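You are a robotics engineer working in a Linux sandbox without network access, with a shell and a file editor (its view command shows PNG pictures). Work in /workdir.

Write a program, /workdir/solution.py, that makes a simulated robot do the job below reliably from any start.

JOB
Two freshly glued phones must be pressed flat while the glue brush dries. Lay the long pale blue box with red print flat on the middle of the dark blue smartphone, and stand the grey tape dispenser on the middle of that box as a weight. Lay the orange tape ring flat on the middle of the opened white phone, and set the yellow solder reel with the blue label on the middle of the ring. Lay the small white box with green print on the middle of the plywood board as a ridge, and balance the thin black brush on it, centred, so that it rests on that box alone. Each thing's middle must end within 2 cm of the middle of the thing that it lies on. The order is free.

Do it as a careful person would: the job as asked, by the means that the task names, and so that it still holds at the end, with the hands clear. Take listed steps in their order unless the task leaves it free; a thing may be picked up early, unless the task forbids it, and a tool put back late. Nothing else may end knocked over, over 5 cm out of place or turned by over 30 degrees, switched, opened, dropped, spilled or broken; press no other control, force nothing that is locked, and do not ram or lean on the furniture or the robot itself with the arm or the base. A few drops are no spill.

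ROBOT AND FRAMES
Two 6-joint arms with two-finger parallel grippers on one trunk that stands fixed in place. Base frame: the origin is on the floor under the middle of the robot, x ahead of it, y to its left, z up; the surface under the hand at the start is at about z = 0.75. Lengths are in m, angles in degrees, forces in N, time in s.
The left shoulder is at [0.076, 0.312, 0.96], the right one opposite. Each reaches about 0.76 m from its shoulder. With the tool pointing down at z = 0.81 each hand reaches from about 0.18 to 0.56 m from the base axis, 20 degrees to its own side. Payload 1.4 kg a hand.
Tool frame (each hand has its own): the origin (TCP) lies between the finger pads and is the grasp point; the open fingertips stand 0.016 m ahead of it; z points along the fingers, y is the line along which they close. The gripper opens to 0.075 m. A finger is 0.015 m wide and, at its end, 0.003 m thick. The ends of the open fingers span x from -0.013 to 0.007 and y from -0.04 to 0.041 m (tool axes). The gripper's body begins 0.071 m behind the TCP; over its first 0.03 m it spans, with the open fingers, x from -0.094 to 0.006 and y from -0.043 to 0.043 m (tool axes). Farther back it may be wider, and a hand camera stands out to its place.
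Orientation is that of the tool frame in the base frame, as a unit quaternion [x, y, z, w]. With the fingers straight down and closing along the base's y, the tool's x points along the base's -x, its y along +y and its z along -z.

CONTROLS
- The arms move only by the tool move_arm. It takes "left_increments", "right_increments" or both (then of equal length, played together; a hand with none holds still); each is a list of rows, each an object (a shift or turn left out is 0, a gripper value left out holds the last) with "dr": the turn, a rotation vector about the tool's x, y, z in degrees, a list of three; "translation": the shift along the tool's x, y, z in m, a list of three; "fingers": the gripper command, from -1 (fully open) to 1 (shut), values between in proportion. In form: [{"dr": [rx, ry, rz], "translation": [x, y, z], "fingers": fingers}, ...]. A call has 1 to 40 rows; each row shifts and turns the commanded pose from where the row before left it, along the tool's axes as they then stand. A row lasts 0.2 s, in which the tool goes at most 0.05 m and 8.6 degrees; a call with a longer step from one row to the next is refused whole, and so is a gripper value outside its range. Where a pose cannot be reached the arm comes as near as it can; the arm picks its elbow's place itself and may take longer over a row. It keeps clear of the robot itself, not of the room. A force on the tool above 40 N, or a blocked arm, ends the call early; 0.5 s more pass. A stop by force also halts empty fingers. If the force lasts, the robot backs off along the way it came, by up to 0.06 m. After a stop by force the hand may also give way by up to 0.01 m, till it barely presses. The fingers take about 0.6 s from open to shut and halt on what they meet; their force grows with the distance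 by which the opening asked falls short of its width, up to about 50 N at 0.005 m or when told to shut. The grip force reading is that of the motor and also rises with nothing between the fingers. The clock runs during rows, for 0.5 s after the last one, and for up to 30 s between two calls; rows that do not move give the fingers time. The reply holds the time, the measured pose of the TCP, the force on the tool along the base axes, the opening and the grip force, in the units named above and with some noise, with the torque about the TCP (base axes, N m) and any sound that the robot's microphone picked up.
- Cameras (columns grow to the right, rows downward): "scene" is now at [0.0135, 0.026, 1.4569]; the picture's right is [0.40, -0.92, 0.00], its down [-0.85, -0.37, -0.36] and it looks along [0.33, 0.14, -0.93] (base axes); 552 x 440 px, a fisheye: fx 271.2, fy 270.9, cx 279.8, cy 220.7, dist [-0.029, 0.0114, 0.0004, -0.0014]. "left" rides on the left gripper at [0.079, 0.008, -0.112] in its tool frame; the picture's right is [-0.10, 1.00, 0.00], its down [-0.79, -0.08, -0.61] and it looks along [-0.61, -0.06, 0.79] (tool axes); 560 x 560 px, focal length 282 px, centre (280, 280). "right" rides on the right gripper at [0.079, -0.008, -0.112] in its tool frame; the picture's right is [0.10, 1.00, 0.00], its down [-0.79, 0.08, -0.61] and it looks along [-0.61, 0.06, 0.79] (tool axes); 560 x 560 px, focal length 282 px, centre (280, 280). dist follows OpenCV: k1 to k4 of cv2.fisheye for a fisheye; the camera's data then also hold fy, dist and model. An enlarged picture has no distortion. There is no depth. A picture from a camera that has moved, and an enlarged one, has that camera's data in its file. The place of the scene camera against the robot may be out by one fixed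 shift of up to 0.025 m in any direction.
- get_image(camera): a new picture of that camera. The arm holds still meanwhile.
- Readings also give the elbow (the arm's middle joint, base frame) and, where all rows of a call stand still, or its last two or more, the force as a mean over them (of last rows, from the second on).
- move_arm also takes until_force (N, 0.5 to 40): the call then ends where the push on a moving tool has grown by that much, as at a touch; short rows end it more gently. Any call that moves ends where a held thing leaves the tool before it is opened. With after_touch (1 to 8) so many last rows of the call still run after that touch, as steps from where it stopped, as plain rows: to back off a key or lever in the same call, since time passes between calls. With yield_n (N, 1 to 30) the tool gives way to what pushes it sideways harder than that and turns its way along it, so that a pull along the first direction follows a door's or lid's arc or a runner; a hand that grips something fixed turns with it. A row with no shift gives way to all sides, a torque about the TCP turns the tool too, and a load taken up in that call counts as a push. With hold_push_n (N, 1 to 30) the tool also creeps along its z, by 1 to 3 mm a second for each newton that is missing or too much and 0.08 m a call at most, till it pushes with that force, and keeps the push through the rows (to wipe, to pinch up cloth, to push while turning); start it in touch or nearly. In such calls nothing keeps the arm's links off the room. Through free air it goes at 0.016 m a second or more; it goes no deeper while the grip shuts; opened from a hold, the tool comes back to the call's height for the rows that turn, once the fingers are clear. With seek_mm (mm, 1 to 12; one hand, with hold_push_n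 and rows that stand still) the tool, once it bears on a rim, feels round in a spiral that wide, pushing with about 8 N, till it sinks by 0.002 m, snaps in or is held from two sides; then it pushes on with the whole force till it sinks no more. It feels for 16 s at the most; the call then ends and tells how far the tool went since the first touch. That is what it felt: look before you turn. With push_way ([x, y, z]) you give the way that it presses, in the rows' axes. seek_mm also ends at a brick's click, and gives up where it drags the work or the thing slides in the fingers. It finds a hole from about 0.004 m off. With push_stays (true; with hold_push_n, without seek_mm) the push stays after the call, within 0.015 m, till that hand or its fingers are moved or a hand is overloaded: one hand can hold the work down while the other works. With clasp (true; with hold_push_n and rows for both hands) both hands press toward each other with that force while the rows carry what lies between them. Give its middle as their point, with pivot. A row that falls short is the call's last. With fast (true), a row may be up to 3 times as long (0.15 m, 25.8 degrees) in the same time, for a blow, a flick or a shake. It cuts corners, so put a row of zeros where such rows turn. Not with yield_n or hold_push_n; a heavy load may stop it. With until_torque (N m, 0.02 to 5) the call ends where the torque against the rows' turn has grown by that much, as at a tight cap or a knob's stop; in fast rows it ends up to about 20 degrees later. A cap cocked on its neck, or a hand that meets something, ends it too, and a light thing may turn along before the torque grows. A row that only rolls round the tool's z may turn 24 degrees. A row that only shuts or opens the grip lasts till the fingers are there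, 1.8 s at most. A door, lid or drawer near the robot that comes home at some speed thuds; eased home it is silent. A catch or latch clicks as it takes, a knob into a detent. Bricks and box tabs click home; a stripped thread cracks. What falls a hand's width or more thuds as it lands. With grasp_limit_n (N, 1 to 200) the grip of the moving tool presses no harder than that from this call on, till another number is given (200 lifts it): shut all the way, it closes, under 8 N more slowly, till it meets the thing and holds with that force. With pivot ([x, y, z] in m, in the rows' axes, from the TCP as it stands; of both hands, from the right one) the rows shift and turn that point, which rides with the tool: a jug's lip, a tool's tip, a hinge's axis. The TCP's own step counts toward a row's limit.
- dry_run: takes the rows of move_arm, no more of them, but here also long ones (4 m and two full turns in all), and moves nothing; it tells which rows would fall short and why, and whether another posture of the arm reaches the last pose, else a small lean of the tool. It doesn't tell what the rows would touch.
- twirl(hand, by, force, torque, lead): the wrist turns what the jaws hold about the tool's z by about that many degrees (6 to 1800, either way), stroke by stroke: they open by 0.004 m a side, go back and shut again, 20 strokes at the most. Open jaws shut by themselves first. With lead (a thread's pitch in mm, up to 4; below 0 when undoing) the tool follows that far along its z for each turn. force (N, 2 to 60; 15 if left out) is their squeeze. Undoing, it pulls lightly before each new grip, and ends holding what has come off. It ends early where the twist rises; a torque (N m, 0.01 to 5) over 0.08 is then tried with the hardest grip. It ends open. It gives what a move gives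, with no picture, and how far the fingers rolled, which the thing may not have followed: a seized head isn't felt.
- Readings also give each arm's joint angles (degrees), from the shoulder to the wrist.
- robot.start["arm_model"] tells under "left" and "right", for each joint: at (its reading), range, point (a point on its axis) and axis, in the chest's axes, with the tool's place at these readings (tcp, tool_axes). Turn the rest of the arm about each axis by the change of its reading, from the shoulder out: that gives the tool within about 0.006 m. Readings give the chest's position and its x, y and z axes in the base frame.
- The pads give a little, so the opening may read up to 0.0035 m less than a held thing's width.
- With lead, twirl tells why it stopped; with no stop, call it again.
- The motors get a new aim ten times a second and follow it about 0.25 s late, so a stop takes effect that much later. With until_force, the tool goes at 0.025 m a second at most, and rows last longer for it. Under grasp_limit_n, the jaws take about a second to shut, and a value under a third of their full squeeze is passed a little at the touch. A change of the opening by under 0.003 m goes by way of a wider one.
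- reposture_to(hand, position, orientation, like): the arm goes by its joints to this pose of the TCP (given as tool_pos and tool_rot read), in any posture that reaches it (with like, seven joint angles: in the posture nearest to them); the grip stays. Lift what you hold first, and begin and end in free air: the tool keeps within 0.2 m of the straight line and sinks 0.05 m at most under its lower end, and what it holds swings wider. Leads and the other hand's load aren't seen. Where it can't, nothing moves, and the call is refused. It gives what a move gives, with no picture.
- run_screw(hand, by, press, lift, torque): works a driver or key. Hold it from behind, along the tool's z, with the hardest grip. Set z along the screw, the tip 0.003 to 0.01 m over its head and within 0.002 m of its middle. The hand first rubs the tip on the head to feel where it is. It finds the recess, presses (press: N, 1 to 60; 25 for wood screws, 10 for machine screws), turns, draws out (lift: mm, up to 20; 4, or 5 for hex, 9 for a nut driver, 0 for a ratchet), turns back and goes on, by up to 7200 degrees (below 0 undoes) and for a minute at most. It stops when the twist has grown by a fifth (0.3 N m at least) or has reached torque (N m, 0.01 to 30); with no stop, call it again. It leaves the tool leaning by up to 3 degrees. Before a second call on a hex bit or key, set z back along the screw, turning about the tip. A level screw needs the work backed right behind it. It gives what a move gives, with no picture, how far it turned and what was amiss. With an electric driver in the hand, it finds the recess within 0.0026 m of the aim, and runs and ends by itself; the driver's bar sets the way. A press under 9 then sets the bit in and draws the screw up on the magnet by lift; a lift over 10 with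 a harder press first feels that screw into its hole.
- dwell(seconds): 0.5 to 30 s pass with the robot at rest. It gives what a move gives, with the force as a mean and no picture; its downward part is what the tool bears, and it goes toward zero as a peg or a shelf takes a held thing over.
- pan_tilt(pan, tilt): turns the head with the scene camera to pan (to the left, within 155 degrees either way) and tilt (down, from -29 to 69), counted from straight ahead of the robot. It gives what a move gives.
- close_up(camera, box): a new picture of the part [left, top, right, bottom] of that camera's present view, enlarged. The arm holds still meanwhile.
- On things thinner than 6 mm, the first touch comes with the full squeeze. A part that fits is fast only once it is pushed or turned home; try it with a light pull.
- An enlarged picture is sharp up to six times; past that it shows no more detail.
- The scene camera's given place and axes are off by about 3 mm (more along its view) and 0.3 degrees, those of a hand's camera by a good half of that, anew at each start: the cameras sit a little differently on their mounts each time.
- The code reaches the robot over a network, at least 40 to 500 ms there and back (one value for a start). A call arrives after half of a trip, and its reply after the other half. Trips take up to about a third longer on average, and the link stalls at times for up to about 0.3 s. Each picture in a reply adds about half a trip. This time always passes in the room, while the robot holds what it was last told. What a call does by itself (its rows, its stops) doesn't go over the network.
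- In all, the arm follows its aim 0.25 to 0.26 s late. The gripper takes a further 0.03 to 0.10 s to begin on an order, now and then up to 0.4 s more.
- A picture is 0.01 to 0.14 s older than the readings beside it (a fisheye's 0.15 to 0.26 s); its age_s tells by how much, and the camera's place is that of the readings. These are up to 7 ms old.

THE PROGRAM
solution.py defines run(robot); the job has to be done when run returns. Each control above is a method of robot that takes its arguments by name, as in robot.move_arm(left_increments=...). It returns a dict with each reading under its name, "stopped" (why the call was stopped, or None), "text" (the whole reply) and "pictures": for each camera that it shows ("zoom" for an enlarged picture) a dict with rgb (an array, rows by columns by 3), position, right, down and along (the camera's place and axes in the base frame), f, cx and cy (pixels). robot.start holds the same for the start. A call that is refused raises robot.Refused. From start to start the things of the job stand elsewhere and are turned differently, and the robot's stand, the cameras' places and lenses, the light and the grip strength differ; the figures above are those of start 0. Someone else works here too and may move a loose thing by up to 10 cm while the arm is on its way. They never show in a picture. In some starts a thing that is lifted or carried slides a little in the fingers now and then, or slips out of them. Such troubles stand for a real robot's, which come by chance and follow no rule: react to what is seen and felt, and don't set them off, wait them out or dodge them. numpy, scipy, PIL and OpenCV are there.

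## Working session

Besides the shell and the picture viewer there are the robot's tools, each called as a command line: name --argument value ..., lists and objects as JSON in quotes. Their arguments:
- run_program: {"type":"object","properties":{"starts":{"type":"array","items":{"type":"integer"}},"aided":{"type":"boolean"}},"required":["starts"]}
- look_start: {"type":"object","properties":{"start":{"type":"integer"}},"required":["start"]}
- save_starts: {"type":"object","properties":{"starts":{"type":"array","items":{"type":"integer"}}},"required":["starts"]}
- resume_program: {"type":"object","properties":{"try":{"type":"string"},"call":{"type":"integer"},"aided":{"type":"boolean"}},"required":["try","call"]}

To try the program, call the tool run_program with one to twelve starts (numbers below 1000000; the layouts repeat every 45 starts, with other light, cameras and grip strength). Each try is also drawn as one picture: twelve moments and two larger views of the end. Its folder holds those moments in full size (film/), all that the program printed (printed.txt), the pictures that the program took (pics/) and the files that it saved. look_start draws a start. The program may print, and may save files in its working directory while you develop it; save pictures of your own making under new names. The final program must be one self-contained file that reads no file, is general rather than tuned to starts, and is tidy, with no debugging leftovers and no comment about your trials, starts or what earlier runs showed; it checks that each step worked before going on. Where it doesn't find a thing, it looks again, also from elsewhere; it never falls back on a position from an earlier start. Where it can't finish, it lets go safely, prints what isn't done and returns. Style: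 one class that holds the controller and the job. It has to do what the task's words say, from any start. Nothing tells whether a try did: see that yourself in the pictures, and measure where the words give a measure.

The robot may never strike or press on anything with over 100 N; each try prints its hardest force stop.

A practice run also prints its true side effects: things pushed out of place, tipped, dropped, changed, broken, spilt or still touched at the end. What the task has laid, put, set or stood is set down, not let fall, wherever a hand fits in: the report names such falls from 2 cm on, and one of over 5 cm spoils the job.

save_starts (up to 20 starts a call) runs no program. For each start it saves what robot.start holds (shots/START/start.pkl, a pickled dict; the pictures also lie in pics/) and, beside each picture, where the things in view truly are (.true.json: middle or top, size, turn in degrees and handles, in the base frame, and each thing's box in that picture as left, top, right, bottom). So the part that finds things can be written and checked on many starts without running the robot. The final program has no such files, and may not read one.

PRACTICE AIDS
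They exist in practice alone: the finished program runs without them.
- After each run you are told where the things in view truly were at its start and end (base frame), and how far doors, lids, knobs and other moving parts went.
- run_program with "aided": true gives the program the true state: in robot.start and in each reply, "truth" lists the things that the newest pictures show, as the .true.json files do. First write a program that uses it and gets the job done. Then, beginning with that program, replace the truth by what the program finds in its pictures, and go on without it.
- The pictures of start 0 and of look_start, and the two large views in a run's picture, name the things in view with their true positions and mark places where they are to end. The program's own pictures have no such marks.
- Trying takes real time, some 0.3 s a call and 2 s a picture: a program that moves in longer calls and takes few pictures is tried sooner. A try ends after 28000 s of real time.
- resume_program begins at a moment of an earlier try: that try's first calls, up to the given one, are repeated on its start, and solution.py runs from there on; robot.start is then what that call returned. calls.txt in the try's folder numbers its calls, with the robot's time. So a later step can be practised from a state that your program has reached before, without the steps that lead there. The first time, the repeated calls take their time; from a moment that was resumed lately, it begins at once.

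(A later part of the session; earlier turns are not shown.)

```bash
cd /workdir; for r in runs/028_*; do echo == $r; grep -E "DROPPED|LIES" $r/dbg.txt | cut -c1-150; done
```

```text
== runs/028_start18
 28  51.5 DROPPED ring [588 -121 793 155]
 39  58.5    LIES ring [0.588, -0.124, 0.763] 48.0 tilt 1 [583 -122 757 152]
 94 128.9 DROPPED reel [582 -171 797 2]
105 135.9    LIES reel [0.601, -0.196, 0.775] 93.0 tilt 16 [585 -200 757 -6]
120 161.1 DROPPED reel [576 -169 791 8]
131 168.1    LIES reel [0.6, -0.196, 0.77] 56.0 tilt 1 [573 -183 769 327]
228 298.7 DROPPED white box [448 -65 782 54]
239 305.7    LIES white box [0.458, -0.076, 0.774] 54.0 tilt 0 [452 -74 759 54]
290 378.1 DROPPED brush [428 -90 808 45]
301 385.3    LIES brush [0.439, -0.105, 0.767] -158.0 tilt 0 [432 -104 759 22]
371 436.9 DROPPED blue box [533 104 793 -250]
384 446.9    LIES blue box [0.534, 0.108, 0.771] 111.0 tilt 0 [529 111 759 -249]
398 471.7 DROPPED blue box [545 98 797 -249]
411 481.5    LIES blue box [0.546, 0.102, 0.771] 110.0 tilt 0 [539 105 759 -250]
462 556.5 DROPPED dispenser [539 145 826 -45]
473 564.2    LIES dispenser [0.527, 0.127, 0.808] 146.0 tilt 18 [519 128 783 339]
== runs/028_start29
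 29  51.4 DROPPED ring [621 -47 797 90]
 41  59.9    LIES ring [0.609, -0.041, 0.762] 96.0 tilt 14 [627 -44 757 6]
 59  86.8 DROPPED ring [617 -60 786 7]
 71  95.2    LIES ring [0.594, -0.053, 0.763] 93.0 tilt 2 [609 -57 757 9]
115 153.0 DROPPED reel [570 -139 803 -3]
127 160.3    LIES reel [0.576, -0.141, 0.77] 92.0 tilt 1 [576 -146 757 -3]
143 182.8 DROPPED reel [590 -128 802 -3]
155 190.4    LIES reel [0.577, -0.135, 0.777] 93.0 tilt 15 [578 -144 757 -3]
203 253.7 DROPPED white box [422 -55 782 -253]
215 262.1    LIES white box [0.405, -0.051, 0.774] 107.0 tilt 0 [419 -54 759 -253]
229 284.7 DROPPED white box [449 -23 783 -245]
241 293.1    LIES white box [0.431, -0.026, 0.774] 113.0 tilt 0 [445 -29 759 -247]
291 361.2 DROPPED brush [451 -36 810 106]
304 370.3    LIES brush [0.399, -0.054, 0.765] -64.0 tilt 90 None
371 494.1 DROPPED brush [444 -23 807 -242]
383 502.7    LIES brush [0.44, -0.018, 0.765] -59.0 tilt 90 [435 -27 789 -239]
530 776.2 DROPPED blue box [525 168 778 -262]
543 786.1    LIES blue box [0.509, 0.175, 0.77] 97.0 tilt 9 [523 174 759 -259]
597 899.3 DROPPED blue box [561 135 792 -259]
610 908.5    LIES blue box [0.547, 0.138, 0.771] 97.0 tilt 0 [560 135 759 -262]
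657 976.0 DROPPED dispenser [545 215 816 -54]
668 984.0    LIES dispenser [0.514, 0.205, 0.805] 134.0 tilt 14 [544 213 750 323]
== runs/028_start32
 34  63.0 DROPPED ring [581 -75 789 270]
 46  72.5    LIES ring [0.59, -0.082, 0.76] 104.0 tilt 8 [590 -77 750 270]
 62 100.5 DROPPED ring [583 -89 775 270]
 73 108.1    LIES ring [0.581, -0.09, 0.76] 104.0 tilt 10 [583 -89 750 270]
119 177.0 DROPPED reel [551 -231 795 1]
130 184.4    LIES reel [0.576, -0.251, 0.767] 91.0 tilt 10 [560 -250 750 -3]
169 241.6 DROPPED reel [507 -182 797 8]
180 248.9    LIES reel [0.516, -0.169, 0.77] 92.0 tilt 1 [489 -161 769 3]
339 521.6 DROPPED white box [316 -106 780 76]
350 529.7    LIES white box [0.322, -0.121, 0.771] 76.0 tilt 7 [320 -116 750 74]
365 562.2 DROPPED white box [316 -58 783 71]
376 569.5    LIES white box [0.322, -0.067, 0.774] 73.0 tilt 0 [318 -60 759 72]
481 746.5 DROPPED blue box [454 107 778 -270]
494 757.0    LIES blue box [0.453, 0.103, 0.767] 91.0 tilt 12 [448 111 759 -270]
507 786.8 DROPPED blue box [473 97 790 -270]
520 797.1    LIES blue box [0.482, 0.09, 0.771] 92.0 tilt 0 [481 96 759 -269]
572 886.0 DROPPED dispenser [505 108 819 -74]
583 895.3    LIES dispenser [0.497, 0.106, 0.819] 108.0 tilt 0 [496 112 783 -73]
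600 934.3 DROPPED dispenser [513 95 829 -77]
612 944.2    LIES dispenser [0.5, 0.105, 0.819] 105.0 tilt 0 [498 111 783 284]
== runs/028_start40
 33  55.9 DROPPED ring [662 -133 798 90]
 45  64.4    LIES ring [0.657, -0.127, 0.763] 179.0 tilt 1 [662 -127 757 90]
 62  90.1 DROPPED ring [655 -132 786 90]
 74  98.6    LIES ring [0.649, -0.131, 0.763] 180.0 tilt 1 [653 -131 757 90]
127 164.1 DROPPED reel [626 -176 805 2]
139 171.7    LIES reel [0.634, -0.179, 0.778] 94.0 tilt 17 [616 -179 769 5]
255 314.2 DROPPED reel [608 -192 795 116]
266 320.9    LIES reel [0.594, -0.182, 0.778] -154.0 tilt 14 [599 -194 769 113]
347 420.4 DROPPED white box [500 -166 787 73]
358 427.4    LIES white box [0.496, -0.175, 0.774] 74.0 tilt 0 [501 -174 759 73]
371 449.0 DROPPED white box [505 -130 793 66]
383 456.5    LIES white box [0.499, -0.132, 0.774] 68.0 tilt 0 [504 -131 759 68]
436 526.2 DROPPED brush [499 -115 809 40]
448 533.8    LIES brush [0.503, -0.127, 0.767] -137.0 tilt 0 [508 -125 759 39]
463 559.5 DROPPED brush [510 -73 818 46]
475 567.0    LIES brush [0.526, -0.096, 0.767] -163.0 tilt 0 [509 -91 789 17]
535 646.8 DROPPED blue box [583 90 792 -236]
548 656.1    LIES blue box [0.573, 0.089, 0.771] 125.0 tilt 0 [580 92 759 -236]
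563 679.2 DROPPED blue box [601 81 804 -234]
576 688.6    LIES blue box [0.589, 0.082, 0.771] 125.0 tilt 0 [596 84 759 -236]
628 763.7 DROPPED dispenser [636 77 850 -47]
641 773.9    LIES dispenser [0.607, 0.086, 0.819] 135.0 tilt 0 [647 89 750 312]
== runs/028_start6
 32  76.3 DROPPED ring [541 -126 801 -1]
 44  86.5    LIES ring [0.55, -0.122, 0.763] 14.0 tilt 1 [544 -117 757 -1]
 60 117.0 DROPPED ring [540 -123 783 -1]
 71 125.1    LIES ring [0.548, -0.122, 0.763] 14.0 tilt 1 [542 -117 757 -1]
130 216.0 DROPPED reel [480 -163 797 1]
142 225.1    LIES reel [0.496, -0.188, 0.771] 89.0 tilt 11 [474 -183 750 0]
157 254.4 DROPPED reel [495 -168 795 1]
169 263.7    LIES reel [0.496, -0.177, 0.77] 73.0 tilt 11 [478 -169 750 333]
219 345.8 DROPPED white box [267 -98 788 -256]
231 355.9    LIES white box [0.263, -0.101, 0.765] 104.0 tilt 0 [257 -97 750 -255]
245 384.9 DROPPED white box [338 -94 791 -250]
258 396.1    LIES white box [0.339, -0.1, 0.774] 111.0 tilt 0 [333 -93 759 -250]
312 485.8 DROPPED brush [377 -97 810 107]
324 496.0    LIES brush [0.398, -0.149, 0.792] -76.0 tilt 22 [389 -140 789 92]
524 846.6 DROPPED blue box [458 101 782 -270]
537 857.7    LIES blue box [0.457, 0.101, 0.768] 90.0 tilt 14 [449 108 759 -271]
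556 895.5 DROPPED blue box [470 100 794 86]
568 905.7    LIES blue box [0.473, 0.092, 0.771] 86.0 tilt 0 [468 98 759 86]
615 989.7 DROPPED dispenser [481 168 819 -60]
626 999.5    LIES dispenser [0.464, 0.153, 0.805] 124.0 tilt 16 [473 163 750 313]
693 1122.3 DROPPED dispenser [478 135 830 -67]
705 1133.2    LIES dispenser [0.463, 0.113, 0.794] 94.0 tilt 15 [455 118 750 278]
== runs/028_start7
 26  52.8 DROPPED ring [616 -6 787 90]
 38  61.9    LIES ring [0.631, 0.008, 0.756] 98.0 tilt 0 [619 3 750 92]
 56  92.3 DROPPED ring [614 -11 783 88]
 68 101.7    LIES ring [0.625, -0.004, 0.756] 96.0 tilt 0 [613 -10 750 90]
119 176.1 DROPPED reel [566 -129 796 -1]
130 183.3    LIES reel [0.586, -0.147, 0.777] 87.0 tilt 17 [563 -154 757 -3]
147 212.4 DROPPED reel [563 -135 789 -9]
158 219.6    LIES reel [0.593, -0.143, 0.77] 101.0 tilt 1 [556 -145 769 12]
272 375.9 DROPPED white box [355 -101 778 69]
283 383.1    LIES white box [0.366, -0.1, 0.774] 69.0 tilt 0 [355 -106 759 70]
296 406.5 DROPPED white box [332 -86 781 65]
307 413.7    LIES white box [0.346, -0.083, 0.774] 64.0 tilt 0 [336 -89 759 65]
360 493.2 DROPPED brush [338 -105 806 55]
371 500.4    LIES brush [0.349, -0.101, 0.767] -128.0 tilt 0 [329 -98 789 52]
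449 598.7 DROPPED blue box [489 96 789 -269]
462 608.8    LIES blue box [0.498, 0.103, 0.767] 91.0 tilt 11 [490 98 750 -270]
476 636.2 DROPPED blue box [529 101 793 -269]
489 646.4    LIES blue box [0.542, 0.103, 0.771] 90.0 tilt 0 [531 98 759 -270]
542 729.1 DROPPED dispenser [503 206 830 -18]
553 736.9    LIES dispenser [0.518, 0.215, 0.792] 174.0 tilt 10 [509 213 750 358]
611 844.0 DROPPED dispenser [548 157 826 15]
622 851.9    LIES dispenser [0.56, 0.176, 0.806] -158.0 tilt 21 [538 167 783 23]
```

```bash
cd /workdir; f(){ awk -v a=$2 -v b=$3 '$1>=a && $1<=b' runs/028_start$1/dbg.txt | grep -vE "^ *[0-9]+ +[0-9.]+ +(go|look|miss|errs)" | sed 's/SURVEY drop [-0-9]* real [0-9]*/SURVEY/' | cut -c1-250; echo; }; f 32 119 300; f 40 127 200
```

```text
119 177.0 DROPPED reel [551 -231 795 1]
120 178.0 TROUBLE RuntimeError('the reel has left the fingers')
121 179.1     fingers 75 -> 75.0 0.1 [0 0 0 0 0 0]
130 184.4    track reel True stay 0.54 seen 1.00 best 0.90 [-6 -9 0 0] MOVED [10 -19 0 -4] search 1.72 1.00 [10 -19 0 -4] (-12 -6)
130 184.4 SURVEY dispenser [445 298 750 0]; reel [560 -250 750 -3]; blue box [295 197 750 89]; white box [404 -211 750 89]; smartphone [506 75 750 270]; white phone [527 -144 750 89]; board [313 -32 750 350]; ring [526 -144 757 282]; brush [304 -358 
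130 184.4    LIES reel [0.576, -0.251, 0.767] 91.0 tilt 10 [560 -250 750 -3]
130 184.4 ADVANCE reel [560 -250 750 -3]
130 184.4   plan reel  ring 0.06 right [559 -251 770 35 15 0]
131 189.3     fingers 72 -> 71.7 0.0 [-0 0 -0 0 0 -0]
134 193.2    track reel True stay 1.64 seen 1.00 best 1.69 [-2 3 0 -6]   (-12 -6)
134 193.2   plan reel  ring 0.06 right [559 -251 770 35 15 0]
139 199.4    track reel True stay 1.40 seen 1.00 best 1.43 [-2 3 0 -3]  search 1.43 1.00 [-2 3 0 3] (-12 -6)
139 199.4   plan reel  ring 0.06 right [559 -251 770 35 15 0]
143 206.0 TROUBLE RuntimeError('the right hand meets something on its way down to the reel')
144 207.1     fingers 72 -> 71.7 0.1 [0 0 -0 0 -0 -0]
155 214.8 SURVEY dispenser [445 298 750 0]; reel [560 -248 750 -3]; blue box [295 197 750 89]; white box [404 -211 750 89]; smartphone [506 75 750 270]; white phone [527 -144 750 89]; board [313 -32 750 350]; ring [526 -144 757 282]; brush [304 -358 
155 214.8 ADVANCE reel [560 -248 750 -3]
155 214.8   plan reel  ring 0.08 right [558 -248 770 342 15 0]
156 219.4     fingers 72 -> 71.7 0.1 [-0 -0 -0 0 -0 -0]
159 223.3    track reel True stay 1.77 seen 1.00 best 1.77 [-1 0 0 0]   (-13 -4)
159 223.3   plan reel  ring 0.08 right [558 -248 770 342 15 0]
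161 226.8    track reel True stay 1.72 seen 1.00 best 1.72 [-0 1 0 3]   (-13 -4)
161 226.8   plan reel  ring 0.08 right [558 -248 770 342 15 0]
164 233.4     fingers 0 -> 53.5 21.3 [-0 0 -0 0 -0 -0]
169 241.6 DROPPED reel [507 -182 797 8]
170 242.5 TROUBLE RuntimeError('the reel has left the fingers')
171 243.7     fingers 74 -> 74.3 0.1 [0 0 0 -0 0 0]
180 248.9    track reel True stay 0.43 seen 1.00 best 0.80 [-10 10 0 -9] MOVED [-18 21 12 -5] search 1.85 1.00 [-10 18 0 -5] (-23 1)
180 248.9    track ring True stay 0.66 seen 0.52 best 0.93 [0 -6 0 11] MOVED [7 36 0 -105] search 1.88 1.00 [7 36 0 -105] (-0 -0)
180 248.9 SURVEY dispenser [445 298 750 0]; reel [489 -161 769 3]; blue box [295 197 750 89]; white box [404 -211 750 89]; smartphone [507 75 750 270]; white phone [527 -144 750 89]; board [313 -32 750 350]; ring [533 -107 757 177]; brush [304 -358 7
180 248.9    LIES reel [0.516, -0.169, 0.77] 92.0 tilt 1 [489 -161 769 3]
180 248.9 ADVANCE ring [533 -107 757 177]
180 248.9   plan ring RIM white phone 1.09 left [539 -86 774 320 45 -1]
180 248.9   plan ring HOOK white phone 4.53 left [532 -95 782 320 45 -1]
180 248.9   plan ring  white phone 0.01 right [532 -108 777 380 15 0]
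180 248.9   plan ring RIM white phone 0.73 right [517 -94 775 410 10 -3]
180 248.9   plan ring HOOK white phone 4.01 right [529 -99 783 380 15 -1]
181 255.9     fingers 72 -> 74.3 0.0 [-0 0 0 -0 -0 -0]
184 259.9    track ring True stay 1.83 seen 0.99 best 1.83 [0 -1 0 0]   (-0 -0)
184 259.9   plan ring  white phone 0.01 right [532 -108 777 380 15 0]
186 263.1    track ring True stay 1.85 seen 0.89 best 1.85 [0 -1 0 3]   (-0 -0)
186 263.1   plan ring  white phone 0.01 right [532 -108 777 380 15 0]
191 271.7     fingers 0 -> 50.2 16.3 [0 2 1 -0 0 1]
200 282.8    track white phone True stay 1.38 seen 0.49 best 1.51 [-0 -5 0 2]   (1 3)
205 291.5     press [-1 -0 0 0 -0 -0] F [-3.5 -0.4  6.6]
206 292.8     fingers 72 -> 71.8 0.3 [-9 -5 -11 -0 -3 0]
217 300.6    track reel True stay 0.31 seen 1.00 best 0.32 [-9 8 0 -43] MOVED [-17 -15 -19 -9] search 1.64 0.98 [-17 -15 -19 -9] (-16 1)
217 300.6    track ring False stay 0.51 seen 1.00 best 0.74 [5 10 0 -43]  search 1.10 1.00 [9 22 0 43] (7 -28)
217 300.6    track white phone True stay 1.01 seen 0.80 best 1.39 [-3 -5 0 2] MOVED [-3 -5 0 2] search 1.39 0.79 [-3 -5 0 2] (-0 -1)
217 300.6 SURVEY dispenser [445 298 750 0]; reel [472 -176 750 -6]; blue box [295 197 750 89]; white box [404 -211 750 89]; smartphone [507 75 750 270]; white phone [524 -148 750 92]; board [313 -32 750 350]; brush [304 -358 750 0]
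217 300.6 LOOK AROUND left
230 334.2 LOOK AROUND right
230 334.2 ADVANCE ring [529 -138 757 177]
230 334.2   plan ring  white phone 3.34 left [524 -131 776 305 45 0]
230 334.2   plan ring RIM white phone 1.08 left [535 -117 774 320 45 -1]
230 334.2   plan ring HOOK white phone 4.51 left [528 -125 782 320 45 -1]
230 334.2   plan ring  white phone 0.01 right [528 -139 777 380 15 0]
230 334.2   plan ring RIM white phone 0.61 right [532 -159 775 372 15 1]
230 334.2   plan ring HOOK white phone 4.01 right [530 -148 783 372 15 1]
231 336.8     fingers 72 -> 71.8 0.0 [0 0 0 0 0 0]
234 340.7    track ring False stay 0.54 seen 1.00 best 0.69 [8 8 0 -43]  search 0.77 1.00 [-12 40 0 -67] (6 -25)
234 340.7 TROUBLE RuntimeError('the ring is not where it was')
235 344.1     fingers 72 -> 71.8 0.0 [1 0 -0 -0 0 -0]
244 349.3    track ring False stay 0.50 seen 1.00 best 0.76 [8 10 0 -43]  search 1.02 1.00 [11 19 0 -63] (6 -25)
244 349.3 SURVEY dispenser [445 298 750 0]; reel [472 -176 750 -9]; blue box [295 197 750 89]; white box [404 -211 750 89]; smartphone [506 75 750 270]; white phone [524 -148 750 92]; board [313 -32 750 350]; brush [304 -358 750 0]
244 349.3 LOOK AROUND left
257 381.7 LOOK AROUND right
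257 381.7 ADVANCE ring [532 -142 757 183]
257 381.7   plan ring  white phone 4.75 left [523 -139 776 340 45 0]
257 381.7   plan ring RIM white phone 1.11 left [536 -120 774 325 45 -3]
257 381.7   plan ring HOOK white phone 4.61 left [530 -129 782 325 45 -5]
257 381.7   plan ring  white phone 0.01 right [530 -143 777 378 15 0]
257 381.7   plan ring RIM white phone 0.61 right [537 -162 775 378 15 1]
257 381.7   plan ring HOOK white phone 4.01 right [533 -152 783 378 15 1]
258 384.1     fingers 72 -> 71.8 0.1 [-0 -0 -0 -0 0 0]
261 388.0    track ring False stay 0.39 seen 1.00 best 0.68 [4 10 0 -43]  search 0.80 1.00 [-18 42 0 147] (8 -29)
261 388.0 TROUBLE RuntimeError('the ring is not where it was')
262 391.4     fingers 72 -> 71.8 0.0 [0 0 -0 0 -0 0]
271 396.6    track ring False stay 0.33 seen 1.00 best 0.51 [-2 10 0 -43]  search 0.91 1.00 [8 23 0 -69] (8 -29)
271 396.6 SURVEY dispenser [445 298 750 0]; reel [472 -176 750 -9]; blue box [295 197 750 89]; white box [404 -211 750 89]; smartphone [506 75 750 270]; white phone [524 -148 750 92]; board [313 -32 750 350]; brush [304 -358 750 0]
271 396.6 LOOK AROUND left
284 428.8 LOOK AROUND right
284 428.8 ADVANCE ring [530 -139 757 177]
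284 428.8   plan ring  white phone 3.33 left [524 -131 776 305 45 0]
284 428.8   plan ring RIM white phone 1.08 left [536 -117 774 320 45 -1]
284 428.8   plan ring HOOK white phone 4.51 left [529 -126 782 320 45 -1]
284 428.8   plan ring  white phone 0.01 right [528 -139 777 380 15 0]
284 428.8   plan ring RIM white phone 0.61 right [533 -159 775 372 15 1]
284 428.8   plan ring HOOK white phone 4.01 right [530 -148 783 372 15 1]
285 431.1     fingers 72 -> 71.8 0.0 [-0 0 0 0 0 0]
288 435.0    track ring False stay 0.57 seen 1.00 best 0.74 [6 8 0 -32]  search 0.78 1.00 [-17 38 0 -90] (6 -25)
288 435.0 TROUBLE RuntimeError('the ring is not where it was')
289 438.1     fingers 72 -> 71.8 0.2 [0 0 0 0 0 0]
298 443.4    track ring False stay 0.30 seen 1.00 best 0.51 [6 9 0 -43]  search 0.90 1.00 [1 36 0 -44] (6 -25)
298 443.4 SURVEY dispenser [445 298 750 0]; reel [472 -176 750 -9]; blue box [295 197 750 89]; white box [404 -211 750 89]; smartphone [506 75 750 270]; white phone [524 -148 750 92]; board [313 -32 750 350]; brush [304 -358 750 0]
298 443.4 LOOK AROUND left

127 164.1 DROPPED reel [626 -176 805 2]
128 164.9 TROUBLE RuntimeError('the reel has left the fingers')
129 165.9     fingers 75 -> 74.8 0.0 [0 0 0 0 0 0]
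139 171.7    track reel True stay 0.70 seen 1.00 best 1.51 [-10 -4 0 3] MOVED [-10 -4 0 3]  (-24 -2)
139 171.7    track ring True stay 1.15 seen 0.60 best 1.80 [2 10 0 -3] MOVED [2 10 0 -3]  (-2 -1)
139 171.7 SURVEY dispenser [538 296 750 0]; reel [616 -179 769 5]; blue box [408 78 750 89]; white box [492 -246 750 90]; smartphone [616 68 750 270]; white phone [634 -150 750 91]; board [506 -49 750 90]; ring [640 -139 757 90]; brush [477 -347 750 
139 171.7    LIES reel [0.634, -0.179, 0.778] 94.0 tilt 17 [616 -179 769 5]
139 171.7 ADVANCE ring [640 -139 757 90]
139 171.7   plan ring  white phone 0.28 right [635 -144 777 405 35 0]
139 171.7   plan ring RIM white phone 0.95 right [636 -118 774 352 35 -1]
139 171.7   plan ring HOOK white phone 4.21 right [630 -133 784 390 30 -5]
140 175.9     fingers 72 -> 71.9 0.1 [-0 0 -0 -0 -0 0]
143 179.9    track ring True stay 1.76 seen 0.36 best 1.76 [-0 -1 0 3]   (-2 -1)
143 179.9   plan ring  white phone 0.28 right [635 -144 777 405 35 0]
146 183.6    track ring True stay 0.70 seen 0.00 best 0.81 [-3 5 0 -32]  search 0.62 0.95 [-37 -55 38 227] (-2 -1)
146 183.6   plan ring  white phone 0.28 right [635 -144 777 405 35 0]
151 191.5     fingers 0 -> 50.0 17.2 [-5 -1 -4 -0 -1 0]
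162 202.2    track white phone True stay 0.99 seen 0.53 best 1.42 [-8 -6 0 3] MOVED [-8 -6 0 3] search 1.42 0.59 [-8 -4 0 2] (0 -1)
174 216.1    track white phone True stay 1.05 seen 0.73 best 1.30 [-8 2 0 3] MOVED [-8 2 0 3] search 1.08 0.54 [107 41 0 203] (-4 1)
183 227.7    track white phone True stay 1.31 seen 0.72 best 1.32 [2 1 0 1]  search 1.52 0.72 [2 0 0 181] (-3 1)
188 237.0     press [1 -0 -1 -0 1 -1] F [4.  0.2 4.3]
189 238.7     fingers 72 -> 71.9 0.1 [-0 1 1 0 0 -0]
200 247.4    track reel True stay 0.16 seen 1.00 best 0.40 [-2 -8 0 32] MOVED [-14 -14 -12 115] search 1.83 1.00 [-14 -14 -12 115] (6 -14)
200 247.4    track ring True stay 1.15 seen 0.70 best 1.85 [-6 9 0 0] MOVED [-6 9 0 0]  (-1 -1)
200 247.4 SURVEY dispenser [538 296 750 0]; reel [602 -193 757 120]; blue box [408 78 750 89]; white box [492 -246 750 90]; smartphone [616 68 750 270]; white phone [617 -154 750 96]; board [506 -49 750 90]; ring [612 -146 757 115]; brush [477 -347 7
200 247.4 ADVANCE ring [612 -146 757 115]
200 247.4   plan ring  white phone 0.19 right [609 -150 777 408 30 0]
200 247.4   plan ring RIM white phone 0.64 right [602 -128 775 378 25 -1]
200 247.4   plan ring HOOK white phone 4.04 right [605 -139 784 378 25 -1]
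```

```bash
cd /workdir; f(){ awk -v a=$2 -v b=$3 '$1>=a && $1<=b' runs/028_start$1/dbg.txt | grep -vE "^ *[0-9]+ +[0-9.]+ +(go|look|miss|errs)" | sed 's/SURVEY drop [-0-9]* real [0-9]*/SURVEY/' | cut -c1-330; echo; }; f 7 611 690; f 40 628 645;  f 18 462 480
```

```text
611 844.0 DROPPED dispenser [548 157 826 15]
612 845.0 TROUBLE RuntimeError('the dispenser has left the fingers')
613 846.1     fingers 75 -> 74.6 0.1 [0 -0 0 0 0 0]
622 851.9    track dispenser True stay 0.57 seen 1.00 best 1.08 [-10 10 0 7] MOVED [-10 10 0 7] search 1.25 1.00 [8 25 -24 5] (-11 -3)
622 851.9    track blue box True stay 0.41 seen 0.73 best 0.86 [10 2 0 8] MOVED [26 -2 0 -9] search 1.92 0.82 [26 -2 0 -9] (-2 -1)
622 851.9 SURVEY dispenser [538 167 783 23]; reel [559 -107 769 20]; blue box [582 112 759 47]; white box [317 -76 759 62]; smartphone [547 111 750 90]; white phone [567 -105 750 84]; board [317 -76 750 272]; ring [564 -101 757 279]; brush [338 -108 759 54]
622 851.9    LIES dispenser [0.56, 0.176, 0.806] -158.0 tilt 21 [538 167 783 23]
622 851.9 ADVANCE blue box [582 112 759 47]
622 851.9   plan blue box  smartphone 4.19 left [546 74 780 47 45 0]
622 851.9   plan blue box  smartphone 1.87 right [562 90 786 47 45 0]
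622 851.9   plan blue box  smartphone 2.52 right [562 90 780 47 45 0]
623 864.7     fingers 70 -> 70.1 0.2 [-0 -0 0 0 0 0]
627 870.6    track blue box True stay 1.93 seen 0.81 best 1.93 [-0 0 0 -1]   (-1 0)
627 870.6   plan blue box  smartphone 2.04 right [562 90 786 47 45 0]
633 877.4    track blue box True stay 1.94 seen 0.90 best 1.94 [0 1 0 -1]   (-1 0)
633 877.4   plan blue box  smartphone 2.07 right [562 90 786 47 45 0]
640 885.3    track blue box True stay 1.95 seen 0.90 best 1.95 [0 1 0 -1]   (-1 0)
640 885.3   plan blue box  smartphone 2.07 right [562 90 786 47 45 0]
644 893.3     fingers 0 -> 48.9 16.1 [-1 -1 -2 0 -0 0]
656 911.7    track smartphone True stay 1.28 seen 0.68 best 1.51 [9 4 0 -1]   (-10 -0)
660 919.4     press [-1 -1 -5 -0 1 -0] F [5.  3.5 4.4]
661 920.7     fingers 70 -> 69.7 0.1 [-7 -6 -10 0 -2 1]
673 930.3    track dispenser False stay 0.43 seen 1.00 best 0.45 [-2 8 0 4]  search 0.96 1.00 [113 39 -33 104] (-5 -63)
673 930.3 SURVEY reel [559 -107 769 20]; blue box [548 111 759 60]; white box [317 -76 759 62]; smartphone [547 111 750 90]; white phone [567 -105 750 84]; board [317 -76 750 272]; ring [564 -101 757 279]; brush [338 -108 759 54]
673 930.3 LOOK AROUND left
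688 979.5 LOOK AROUND right

628 763.7 DROPPED dispenser [636 77 850 -47]
629 764.5 TROUBLE RuntimeError('the dispenser has left the fingers')
630 765.5     fingers 75 -> 75.0 0.0 [0 -0 0 -0 -0 0]
641 773.9    track dispenser False stay 0.38 seen 1.00 best 0.55 [-8 -1 0 3]  search 1.30 1.00 [-27 15 0 365] (22 -9)
641 773.9    track blue box False stay 0.54 seen 1.00 best 0.54 [-2 -3 0 2]  search 0.82 1.00 [-46 67 -9 489] (2 3)
641 773.9    track smartphone False stay 0.56 seen 0.93 best 0.56 [0 -1 0 0]  search 0.62 0.46 [-33 -63 0 34] (0 1)
641 773.9 SURVEY reel [619 -153 769 100]; white box [507 -50 759 51]; white phone [615 -156 750 96]; board [506 -49 750 89]; ring [616 -145 757 110]; brush [500 -57 789 51]; dispenser [647 89 750 312]
641 773.9    LIES dispenser [0.607, 0.086, 0.819] 135.0 tilt 0 [647 89 750 312]
641 773.9 LOOK AROUND left

462 556.5 DROPPED dispenser [539 145 826 -45]
463 557.3 TROUBLE RuntimeError('the dispenser has left the fingers')
464 558.4     fingers 75 -> 74.7 0.0 [0 0 0 0 0 0]
473 564.2    track dispenser True stay 0.64 seen 1.00 best 1.13 [-0 -10 0 7] MOVED [-21 -17 24 384] search 1.37 1.00 [-1 -10 0 378] (-2 -1)
473 564.2    track blue box False stay 0.48 seen 0.59 best 0.83 [8 10 0 7]  search 1.18 0.85 [6 -33 0 551] (-21 28)
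473 564.2    track smartphone True stay 1.02 seen 0.61 best 1.06 [0 -6 0 0]  search 0.90 0.42 [-44 -31 0 197] (0 1)
473 564.2 SURVEY dispenser [519 128 783 339]; reel [566 -133 769 307]; white box [442 -49 759 50]; smartphone [554 71 750 90]; white phone [573 -152 750 88]; board [444 -49 750 90]; ring [571 -143 757 190]; brush [432 -104 759 22]
473 564.2    LIES dispenser [0.527, 0.127, 0.808] 146.0 tilt 18 [519 128 783 339]
473 564.2 LOOK AROUND left
```

```bash
cd /workdir; ls runs | sed 's/_.*//' | uniq -c | tr '\n' ' '; echo; cat runs/0{0,1}*/printed.txt runs/02[0-24-7]*/printed.txt | grep -i "trouble" | sort | uniq -c | sort -rn | head -30; nproc; free -g; python3 -c "import scipy,cv2,numpy;print(scipy.__version__,cv2.__version__,numpy.__version__)"; cat dev/t14.py; cat dev/t7.py
```

```text
      1 002       1 005       1 006       4 007      12 008       2 009       1 010       6 011       3 012       3 013       3 014       3 015       4 016       5 017       4 018       6 019       8 020       6 021      10 022       6 023      12 024       6 025       6 026       6 027       6 028 
     17 Trouble: the brush is not where it was.
     13 Trouble: no hand can bring the ring to its place.
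     11 Trouble: no hand can bring the brush to its place.
     10 Trouble: no hand can bring the blue box to its place.
     10 Trouble with the brush: the brush is not where it was.
      9 Trouble with the ring: no hand can bring the ring to its place.
      7 Trouble: the dispenser is not where it was.
      6 Trouble: dropped white box.
      6 Trouble: dropped ring.
      6 Trouble: dropped reel.
      6 Trouble: dropped brush.
      5 Trouble: dropped dispenser.
      5 Trouble: dropped blue box.
      4 Trouble: the left hand cannot take the ring from where it is.
      4 Trouble: the fingers did not close on the ring.
      4 Trouble: -1.0026666666666668 is not a number from -1 to 1.
      3 Trouble: the reel has left the fingers.
      3 Trouble: the dispenser has left the fingers.
      3 Trouble: -1.0053333333333336 is not a number from -1 to 1.
      2 Trouble: the right arm stopped: stopped in row 6 (right hand): the arm was blocked (forearm on something outside); the commanded pose is now the measured one.
      2 Trouble: the left arm stopped: stopped in row 3 (left hand): the held thing left the tool; the commanded pose is now the measured one.
      2 Trouble: the fingers did not close on the brush.
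      1 Trouble: the white phone is not where it was.
      1 Trouble: the right hand cannot bring the ring to its place.
      1 Trouble: the right arm stopped: stopped in row 6 (right hand): the held thing left the tool; the commanded pose is now the measured one.
      1 Trouble: the right arm stopped: stopped in row 6 (right hand): the arm was blocked; the commanded pose is now the measured one.
      1 Trouble: the right arm stopped: stopped in row 6 (right hand): the arm was blocked (hand on something outside); the commanded pose is now the measured one.
      1 Trouble: the blue box is not where it was.
      1 Trouble: -1.0133333333333332 is not a number from -1 to 1.
      1 Trouble with the white box: the left hand's picture does not fit the map.
2
               total        used        free      shared  buff/cache   available
Mem:               3           0           3           0           0           3
Swap:              0           0           0
1.16.1 4.12.0 2.3.5
# head views of aided runs: global search margins
from rep import *
names=sys.argv[2:]; R={n:[] for n in names}
for run in sorted(glob.glob('/workdir/runs/02[025]_*'))[int(sys.argv[1])::2]:
    run=os.path.basename(run); d=[d for d in events(run) if d['tag']=='survey'][1]
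    P=restore(d); v=P.mosaic([loadpic(f) for f in d['files']])
    for name in names:
        old=P.places.pop(name)
        fits=sorted([P.fit(v,name,g) for g in P.guesses(v,name,None)],key=lambda f:-f[0]*(f[1]>.35)); b=fits[0]
        o=[f[0]-.5*max(.9-f[1],0) for f in fits if np.linalg.norm((f[2]-b[2])[:2])>(0.07 if name=='brush' else .03) and f[1]>.35] or [0]
        P.places[name]=old; R[name].append('%.2f/%.2f%s'%(b[0],max(o),'!' if np.abs(b[2]-old)[:3].max()>.005 else ''))
for n in names: print(n,*R[n])
# replay hand looks: registration + stay/score of the tracked things
from rep import *
for run in sys.argv[1:]:
    ev=events(run); log=open(glob.glob('/workdir/runs/'+run)[0]+'/dbg.txt').read().splitlines(); last=None
    for d in ev:
        if d['tag']!='look': continue
        names=[l.split('track ')[1].split(' True')[0].split(' False')[0] for l in log if l.split()[0]==str(d['n']) and ' track ' in l]
        P,v=view_at(run,d['n'])
        for n in names:
            pl=P.places[n]; st,seen,_=P.fit(v,n,pl,(0.0005,)); sc,_,p=P.fit(v,n,pl); ok=P.track(v,n)
            print(d['n'],n,'stay %.2f best %.2f seen %.2f'%(st,sc,seen),fp(p-pl),ok,'MOVED '+fp(P.places[n]-pl) if P.places[n] is not pl else '',flush=True)
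```

```bash
cd /workdir; grep -l "held thing left" runs/*/printed.txt; for f in $(grep -l "held thing left" runs/*/dbg.txt); do echo $f; grep -B6 -A3 "text:.*held thing left" $f | cut -c1-200; done | head -120
```

```text
runs/019_start174/printed.txt
runs/020_start151/printed.txt
runs/019_start174/dbg.txt
 98 161.8    track reel True stay 1.75 seen 1.00 best 1.75 [0 0 0 -3]   (-14 -1)
 98 161.8   plan reel  ring 0.20 right [665 -239 770 12 35 0]
102 168.8     go right [665 -239 771 12 35 0] off [1 -1 0 -0 0 -0] calls 4 slack 1.8 F [ 8.7  2.3 -0.1]
103 170.8     fingers 0 -> 51.0 25.3 [-0 0 -0 0 0 0]
106 174.7     go right [666 -239 791 12 35 -0] off [1 1 2 0 0 0] calls 2 slack 1.7 F [ 6.7  0.8 -1.7]
107 176.2     go right [667 -239 807 12 35 0] off [-2 -0 -5 -0 -0 -0] calls 1 slack 1.6 F [-1.1  0.  -3.1]
108 178.7       text: stopped in row 6 (right hand): the held thing left the tool; the commanded pose is now the measured one
108 178.7     go right [631 -103 811 15 35 0] off [8 -1 16 -0 2 -0] calls 1 slack 1.6 F [-1.8 -0.5 -0.2]
108 178.7 TROUBLE RuntimeError('the right arm stopped: stopped in row 6 (right hand): the held thing left the tool; the commanded pose is now the measured one')
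109 180.3     fingers 72 -> 71.9 0.0 [0 -0 0 -0 -0 -0]
runs/020_start151/dbg.txt
 21  43.0     go left [706 96 774 305 45 21] off [1 0 -1 0 0 0] calls 1 slack 1.0 F [0.2 0.2 1.9]
 22  44.9     press [2 0 -2 0 1 1] F [ 7.2 -2.8  2.8]
 23  46.1     fingers 16 -> 16.6 0.1 [-1 0 -1 0 0 -0]
 24  48.0     press [1 -1 -1 0 1 1] F [ 0.8 -0.1  3.5]
 25  49.4     fingers 0 -> 8.4 26.4 [0 -1 1 0 1 0]
 29  53.9     go left [709 96 790 -54 49 22] off [-3 2 -1 -0 -1 -1] calls 3 slack 1.4 F [ 9.3 -2.  -1.9]
 30  55.1       text: stopped in row 3 (left hand): the held thing left the tool; the commanded pose is now the measured one
 30  55.1     go left [513 -65 826 -52 49 0] off [177 149 -26 -2 -0 20] calls 1 slack 5.4 F [-10.5   1.4   2.3]
 30  55.1 TROUBLE RuntimeError('the left arm stopped: stopped in row 3 (left hand): the held thing left the tool; the commanded pose is now the measured one')
 31  56.3     fingers 25 -> 25.1 0.1 [0 0 0 -0 0 0]
--
 54  84.7     go left [712 99 774 310 45 21] off [-1 0 -2 -0 -0 -0] calls 4 slack 0.8 F [-14.4   4.5   2.5]
 55  86.6     press [2 -0 -1 0 1 0] F [ 7.  -2.4  2.6]
 56  88.4     fingers 16 -> 16.1 0.1 [-1 1 -1 0 0 0]
 57  90.2     press [1 -1 -0 0 1 1] F [ 5.2 -1.5  4.6]
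 58  91.7     fingers 0 -> 8.5 19.1 [1 -1 2 0 1 0]
 62  96.0     go left [714 98 791 -49 48 22] off [-1 1 2 -0 -0 -0] calls 3 slack 1.2 F [15.1 -3.7 -2.7]
 63  97.2       text: stopped in row 3 (left hand): the held thing left the tool; the commanded pose is now the measured one
 63  97.2     go left [514 -69 825 -42 48 0] off [186 154 -23 -6 0 21] calls 1 slack 5.2 F [ 5.6 -1.8 -0.6]
 63  97.2 TROUBLE RuntimeError('the left arm stopped: stopped in row 3 (left hand): the held thing left the tool; the commanded pose is now the measured one')
 64  98.4     fingers 25 -> 24.9 0.0 [1 3 -0 0 0 0]
runs/022_start234/dbg.txt
 57 103.5     go right [628 -232 811 15 30 0] off [1 1 0 -0 0 -0] calls 2 slack 1.8 F [ 3.6 -0.4  1.9]
 58 103.5   look right 139 141 [-1.9 -3.4  1.1] [15.4  0.7  6.1] 
 58 103.5    track reel True stay 1.82 seen 1.00 best 1.82 [0 1 0 0]   (-14 -2)
 58 103.5   plan reel  ring 0.11 right [628 -232 770 15 30 0]
 62 111.2     go right [628 -232 771 15 30 0] off [-1 -0 -2 -0 -0 0] calls 4 slack 2.1 F [-4.5  0.2 -0.4]
 63 113.5     fingers 0 -> 50.4 25.0 [0 -0 0 -0 -0 -0]
 66 118.8       text: stopped in row 2 (right hand): the held thing left the tool; the commanded pose is now the measured one
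 66 118.8     go right [627 -233 790 15 30 0] off [3 1 8 0 1 -0] calls 2 slack 2.0 F [-9.4 -0.6  0.2]
 66 118.8 TROUBLE RuntimeError('the reel has left the fingers')
 67 120.5     fingers 72 -> 71.9 0.1 [0 -0 1 -0 0 -0]
runs/025_start300/dbg.txt
 57  92.6     go right [602 -195 811 15 30 0] off [-1 -0 -2 -0 -0 -0] calls 4 slack 1.9 F [-8.1 -1.7 -0.3]
 58  92.6   look right 137 138 [ 2.3 -0.9 -1.4] [ -8.  -15.1   0.6] 
 58  92.6    track reel True stay 1.71 seen 1.00 best 1.71 [0 -1 0 0]   (-16 -2)
 58  92.6   plan reel  ring 0.11 right [602 -195 770 15 30 0]
 60  97.3     go right [602 -195 771 15 30 0] off [1 1 1 -0 0 0] calls 2 slack 2.2 F [ 0.9 -0.5  1.4]
 61  99.9     fingers 0 -> 50.8 22.2 [-1 -1 -3 0 -0 -0]
 65 105.0       text: stopped in row 1 (right hand): the held thing left the tool; the commanded pose is now the measured one
 65 105.0     go right [603 -195 789 15 30 0] off [4 0 9 -0 1 -0] calls 3 slack 2.1 F [4.5 0.4 0.1]
 65 105.0 TROUBLE RuntimeError('the reel has left the fingers')
 66 106.6     fingers 72 -> 71.5 0.0 [-0 1 0 0 -0 -0]
runs/028_start7/dbg.txt
204 283.7   look right 128 127 [ 0.1  0.2 -2. ] [-12.6  -7.2  -1.5] 
204 283.7    track reel True stay 1.90 seen 1.00 best 1.90 [0 0 0 -3]   (-14 0)
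204 283.7   plan reel  ring 0.07 right [559 -164 777 38 25 0]
206 288.0     go right [559 -164 778 38 25 0] off [0 1 -1 0 -0 -1] calls 2 slack 2.7 F [ 1.4 -0.1  2.2]
207 290.1     fingers 0 -> 50.7 26.2 [0 -1 -1 0 -0 0]
210 293.7     go right [559 -164 796 38 25 -1] off [3 1 4 -0 1 -0] calls 2 slack 2.6 F [-3.4 -0.2 -1.3]
211 296.1       text: stopped in row 3 (right hand): the held thing left the tool; the commanded pose is now the measured one
211 296.1     go right [551 -103 808 37 25 0] off [5 1 17 0 2 -1] calls 1 slack 2.0 F [-6.2 -3.3 -0.8]
211 296.1 TROUBLE RuntimeError('the reel has left the fingers')
212 297.6     fingers 72 -> 71.7 0.1 [1 -0 -1 0 0 -0]
```

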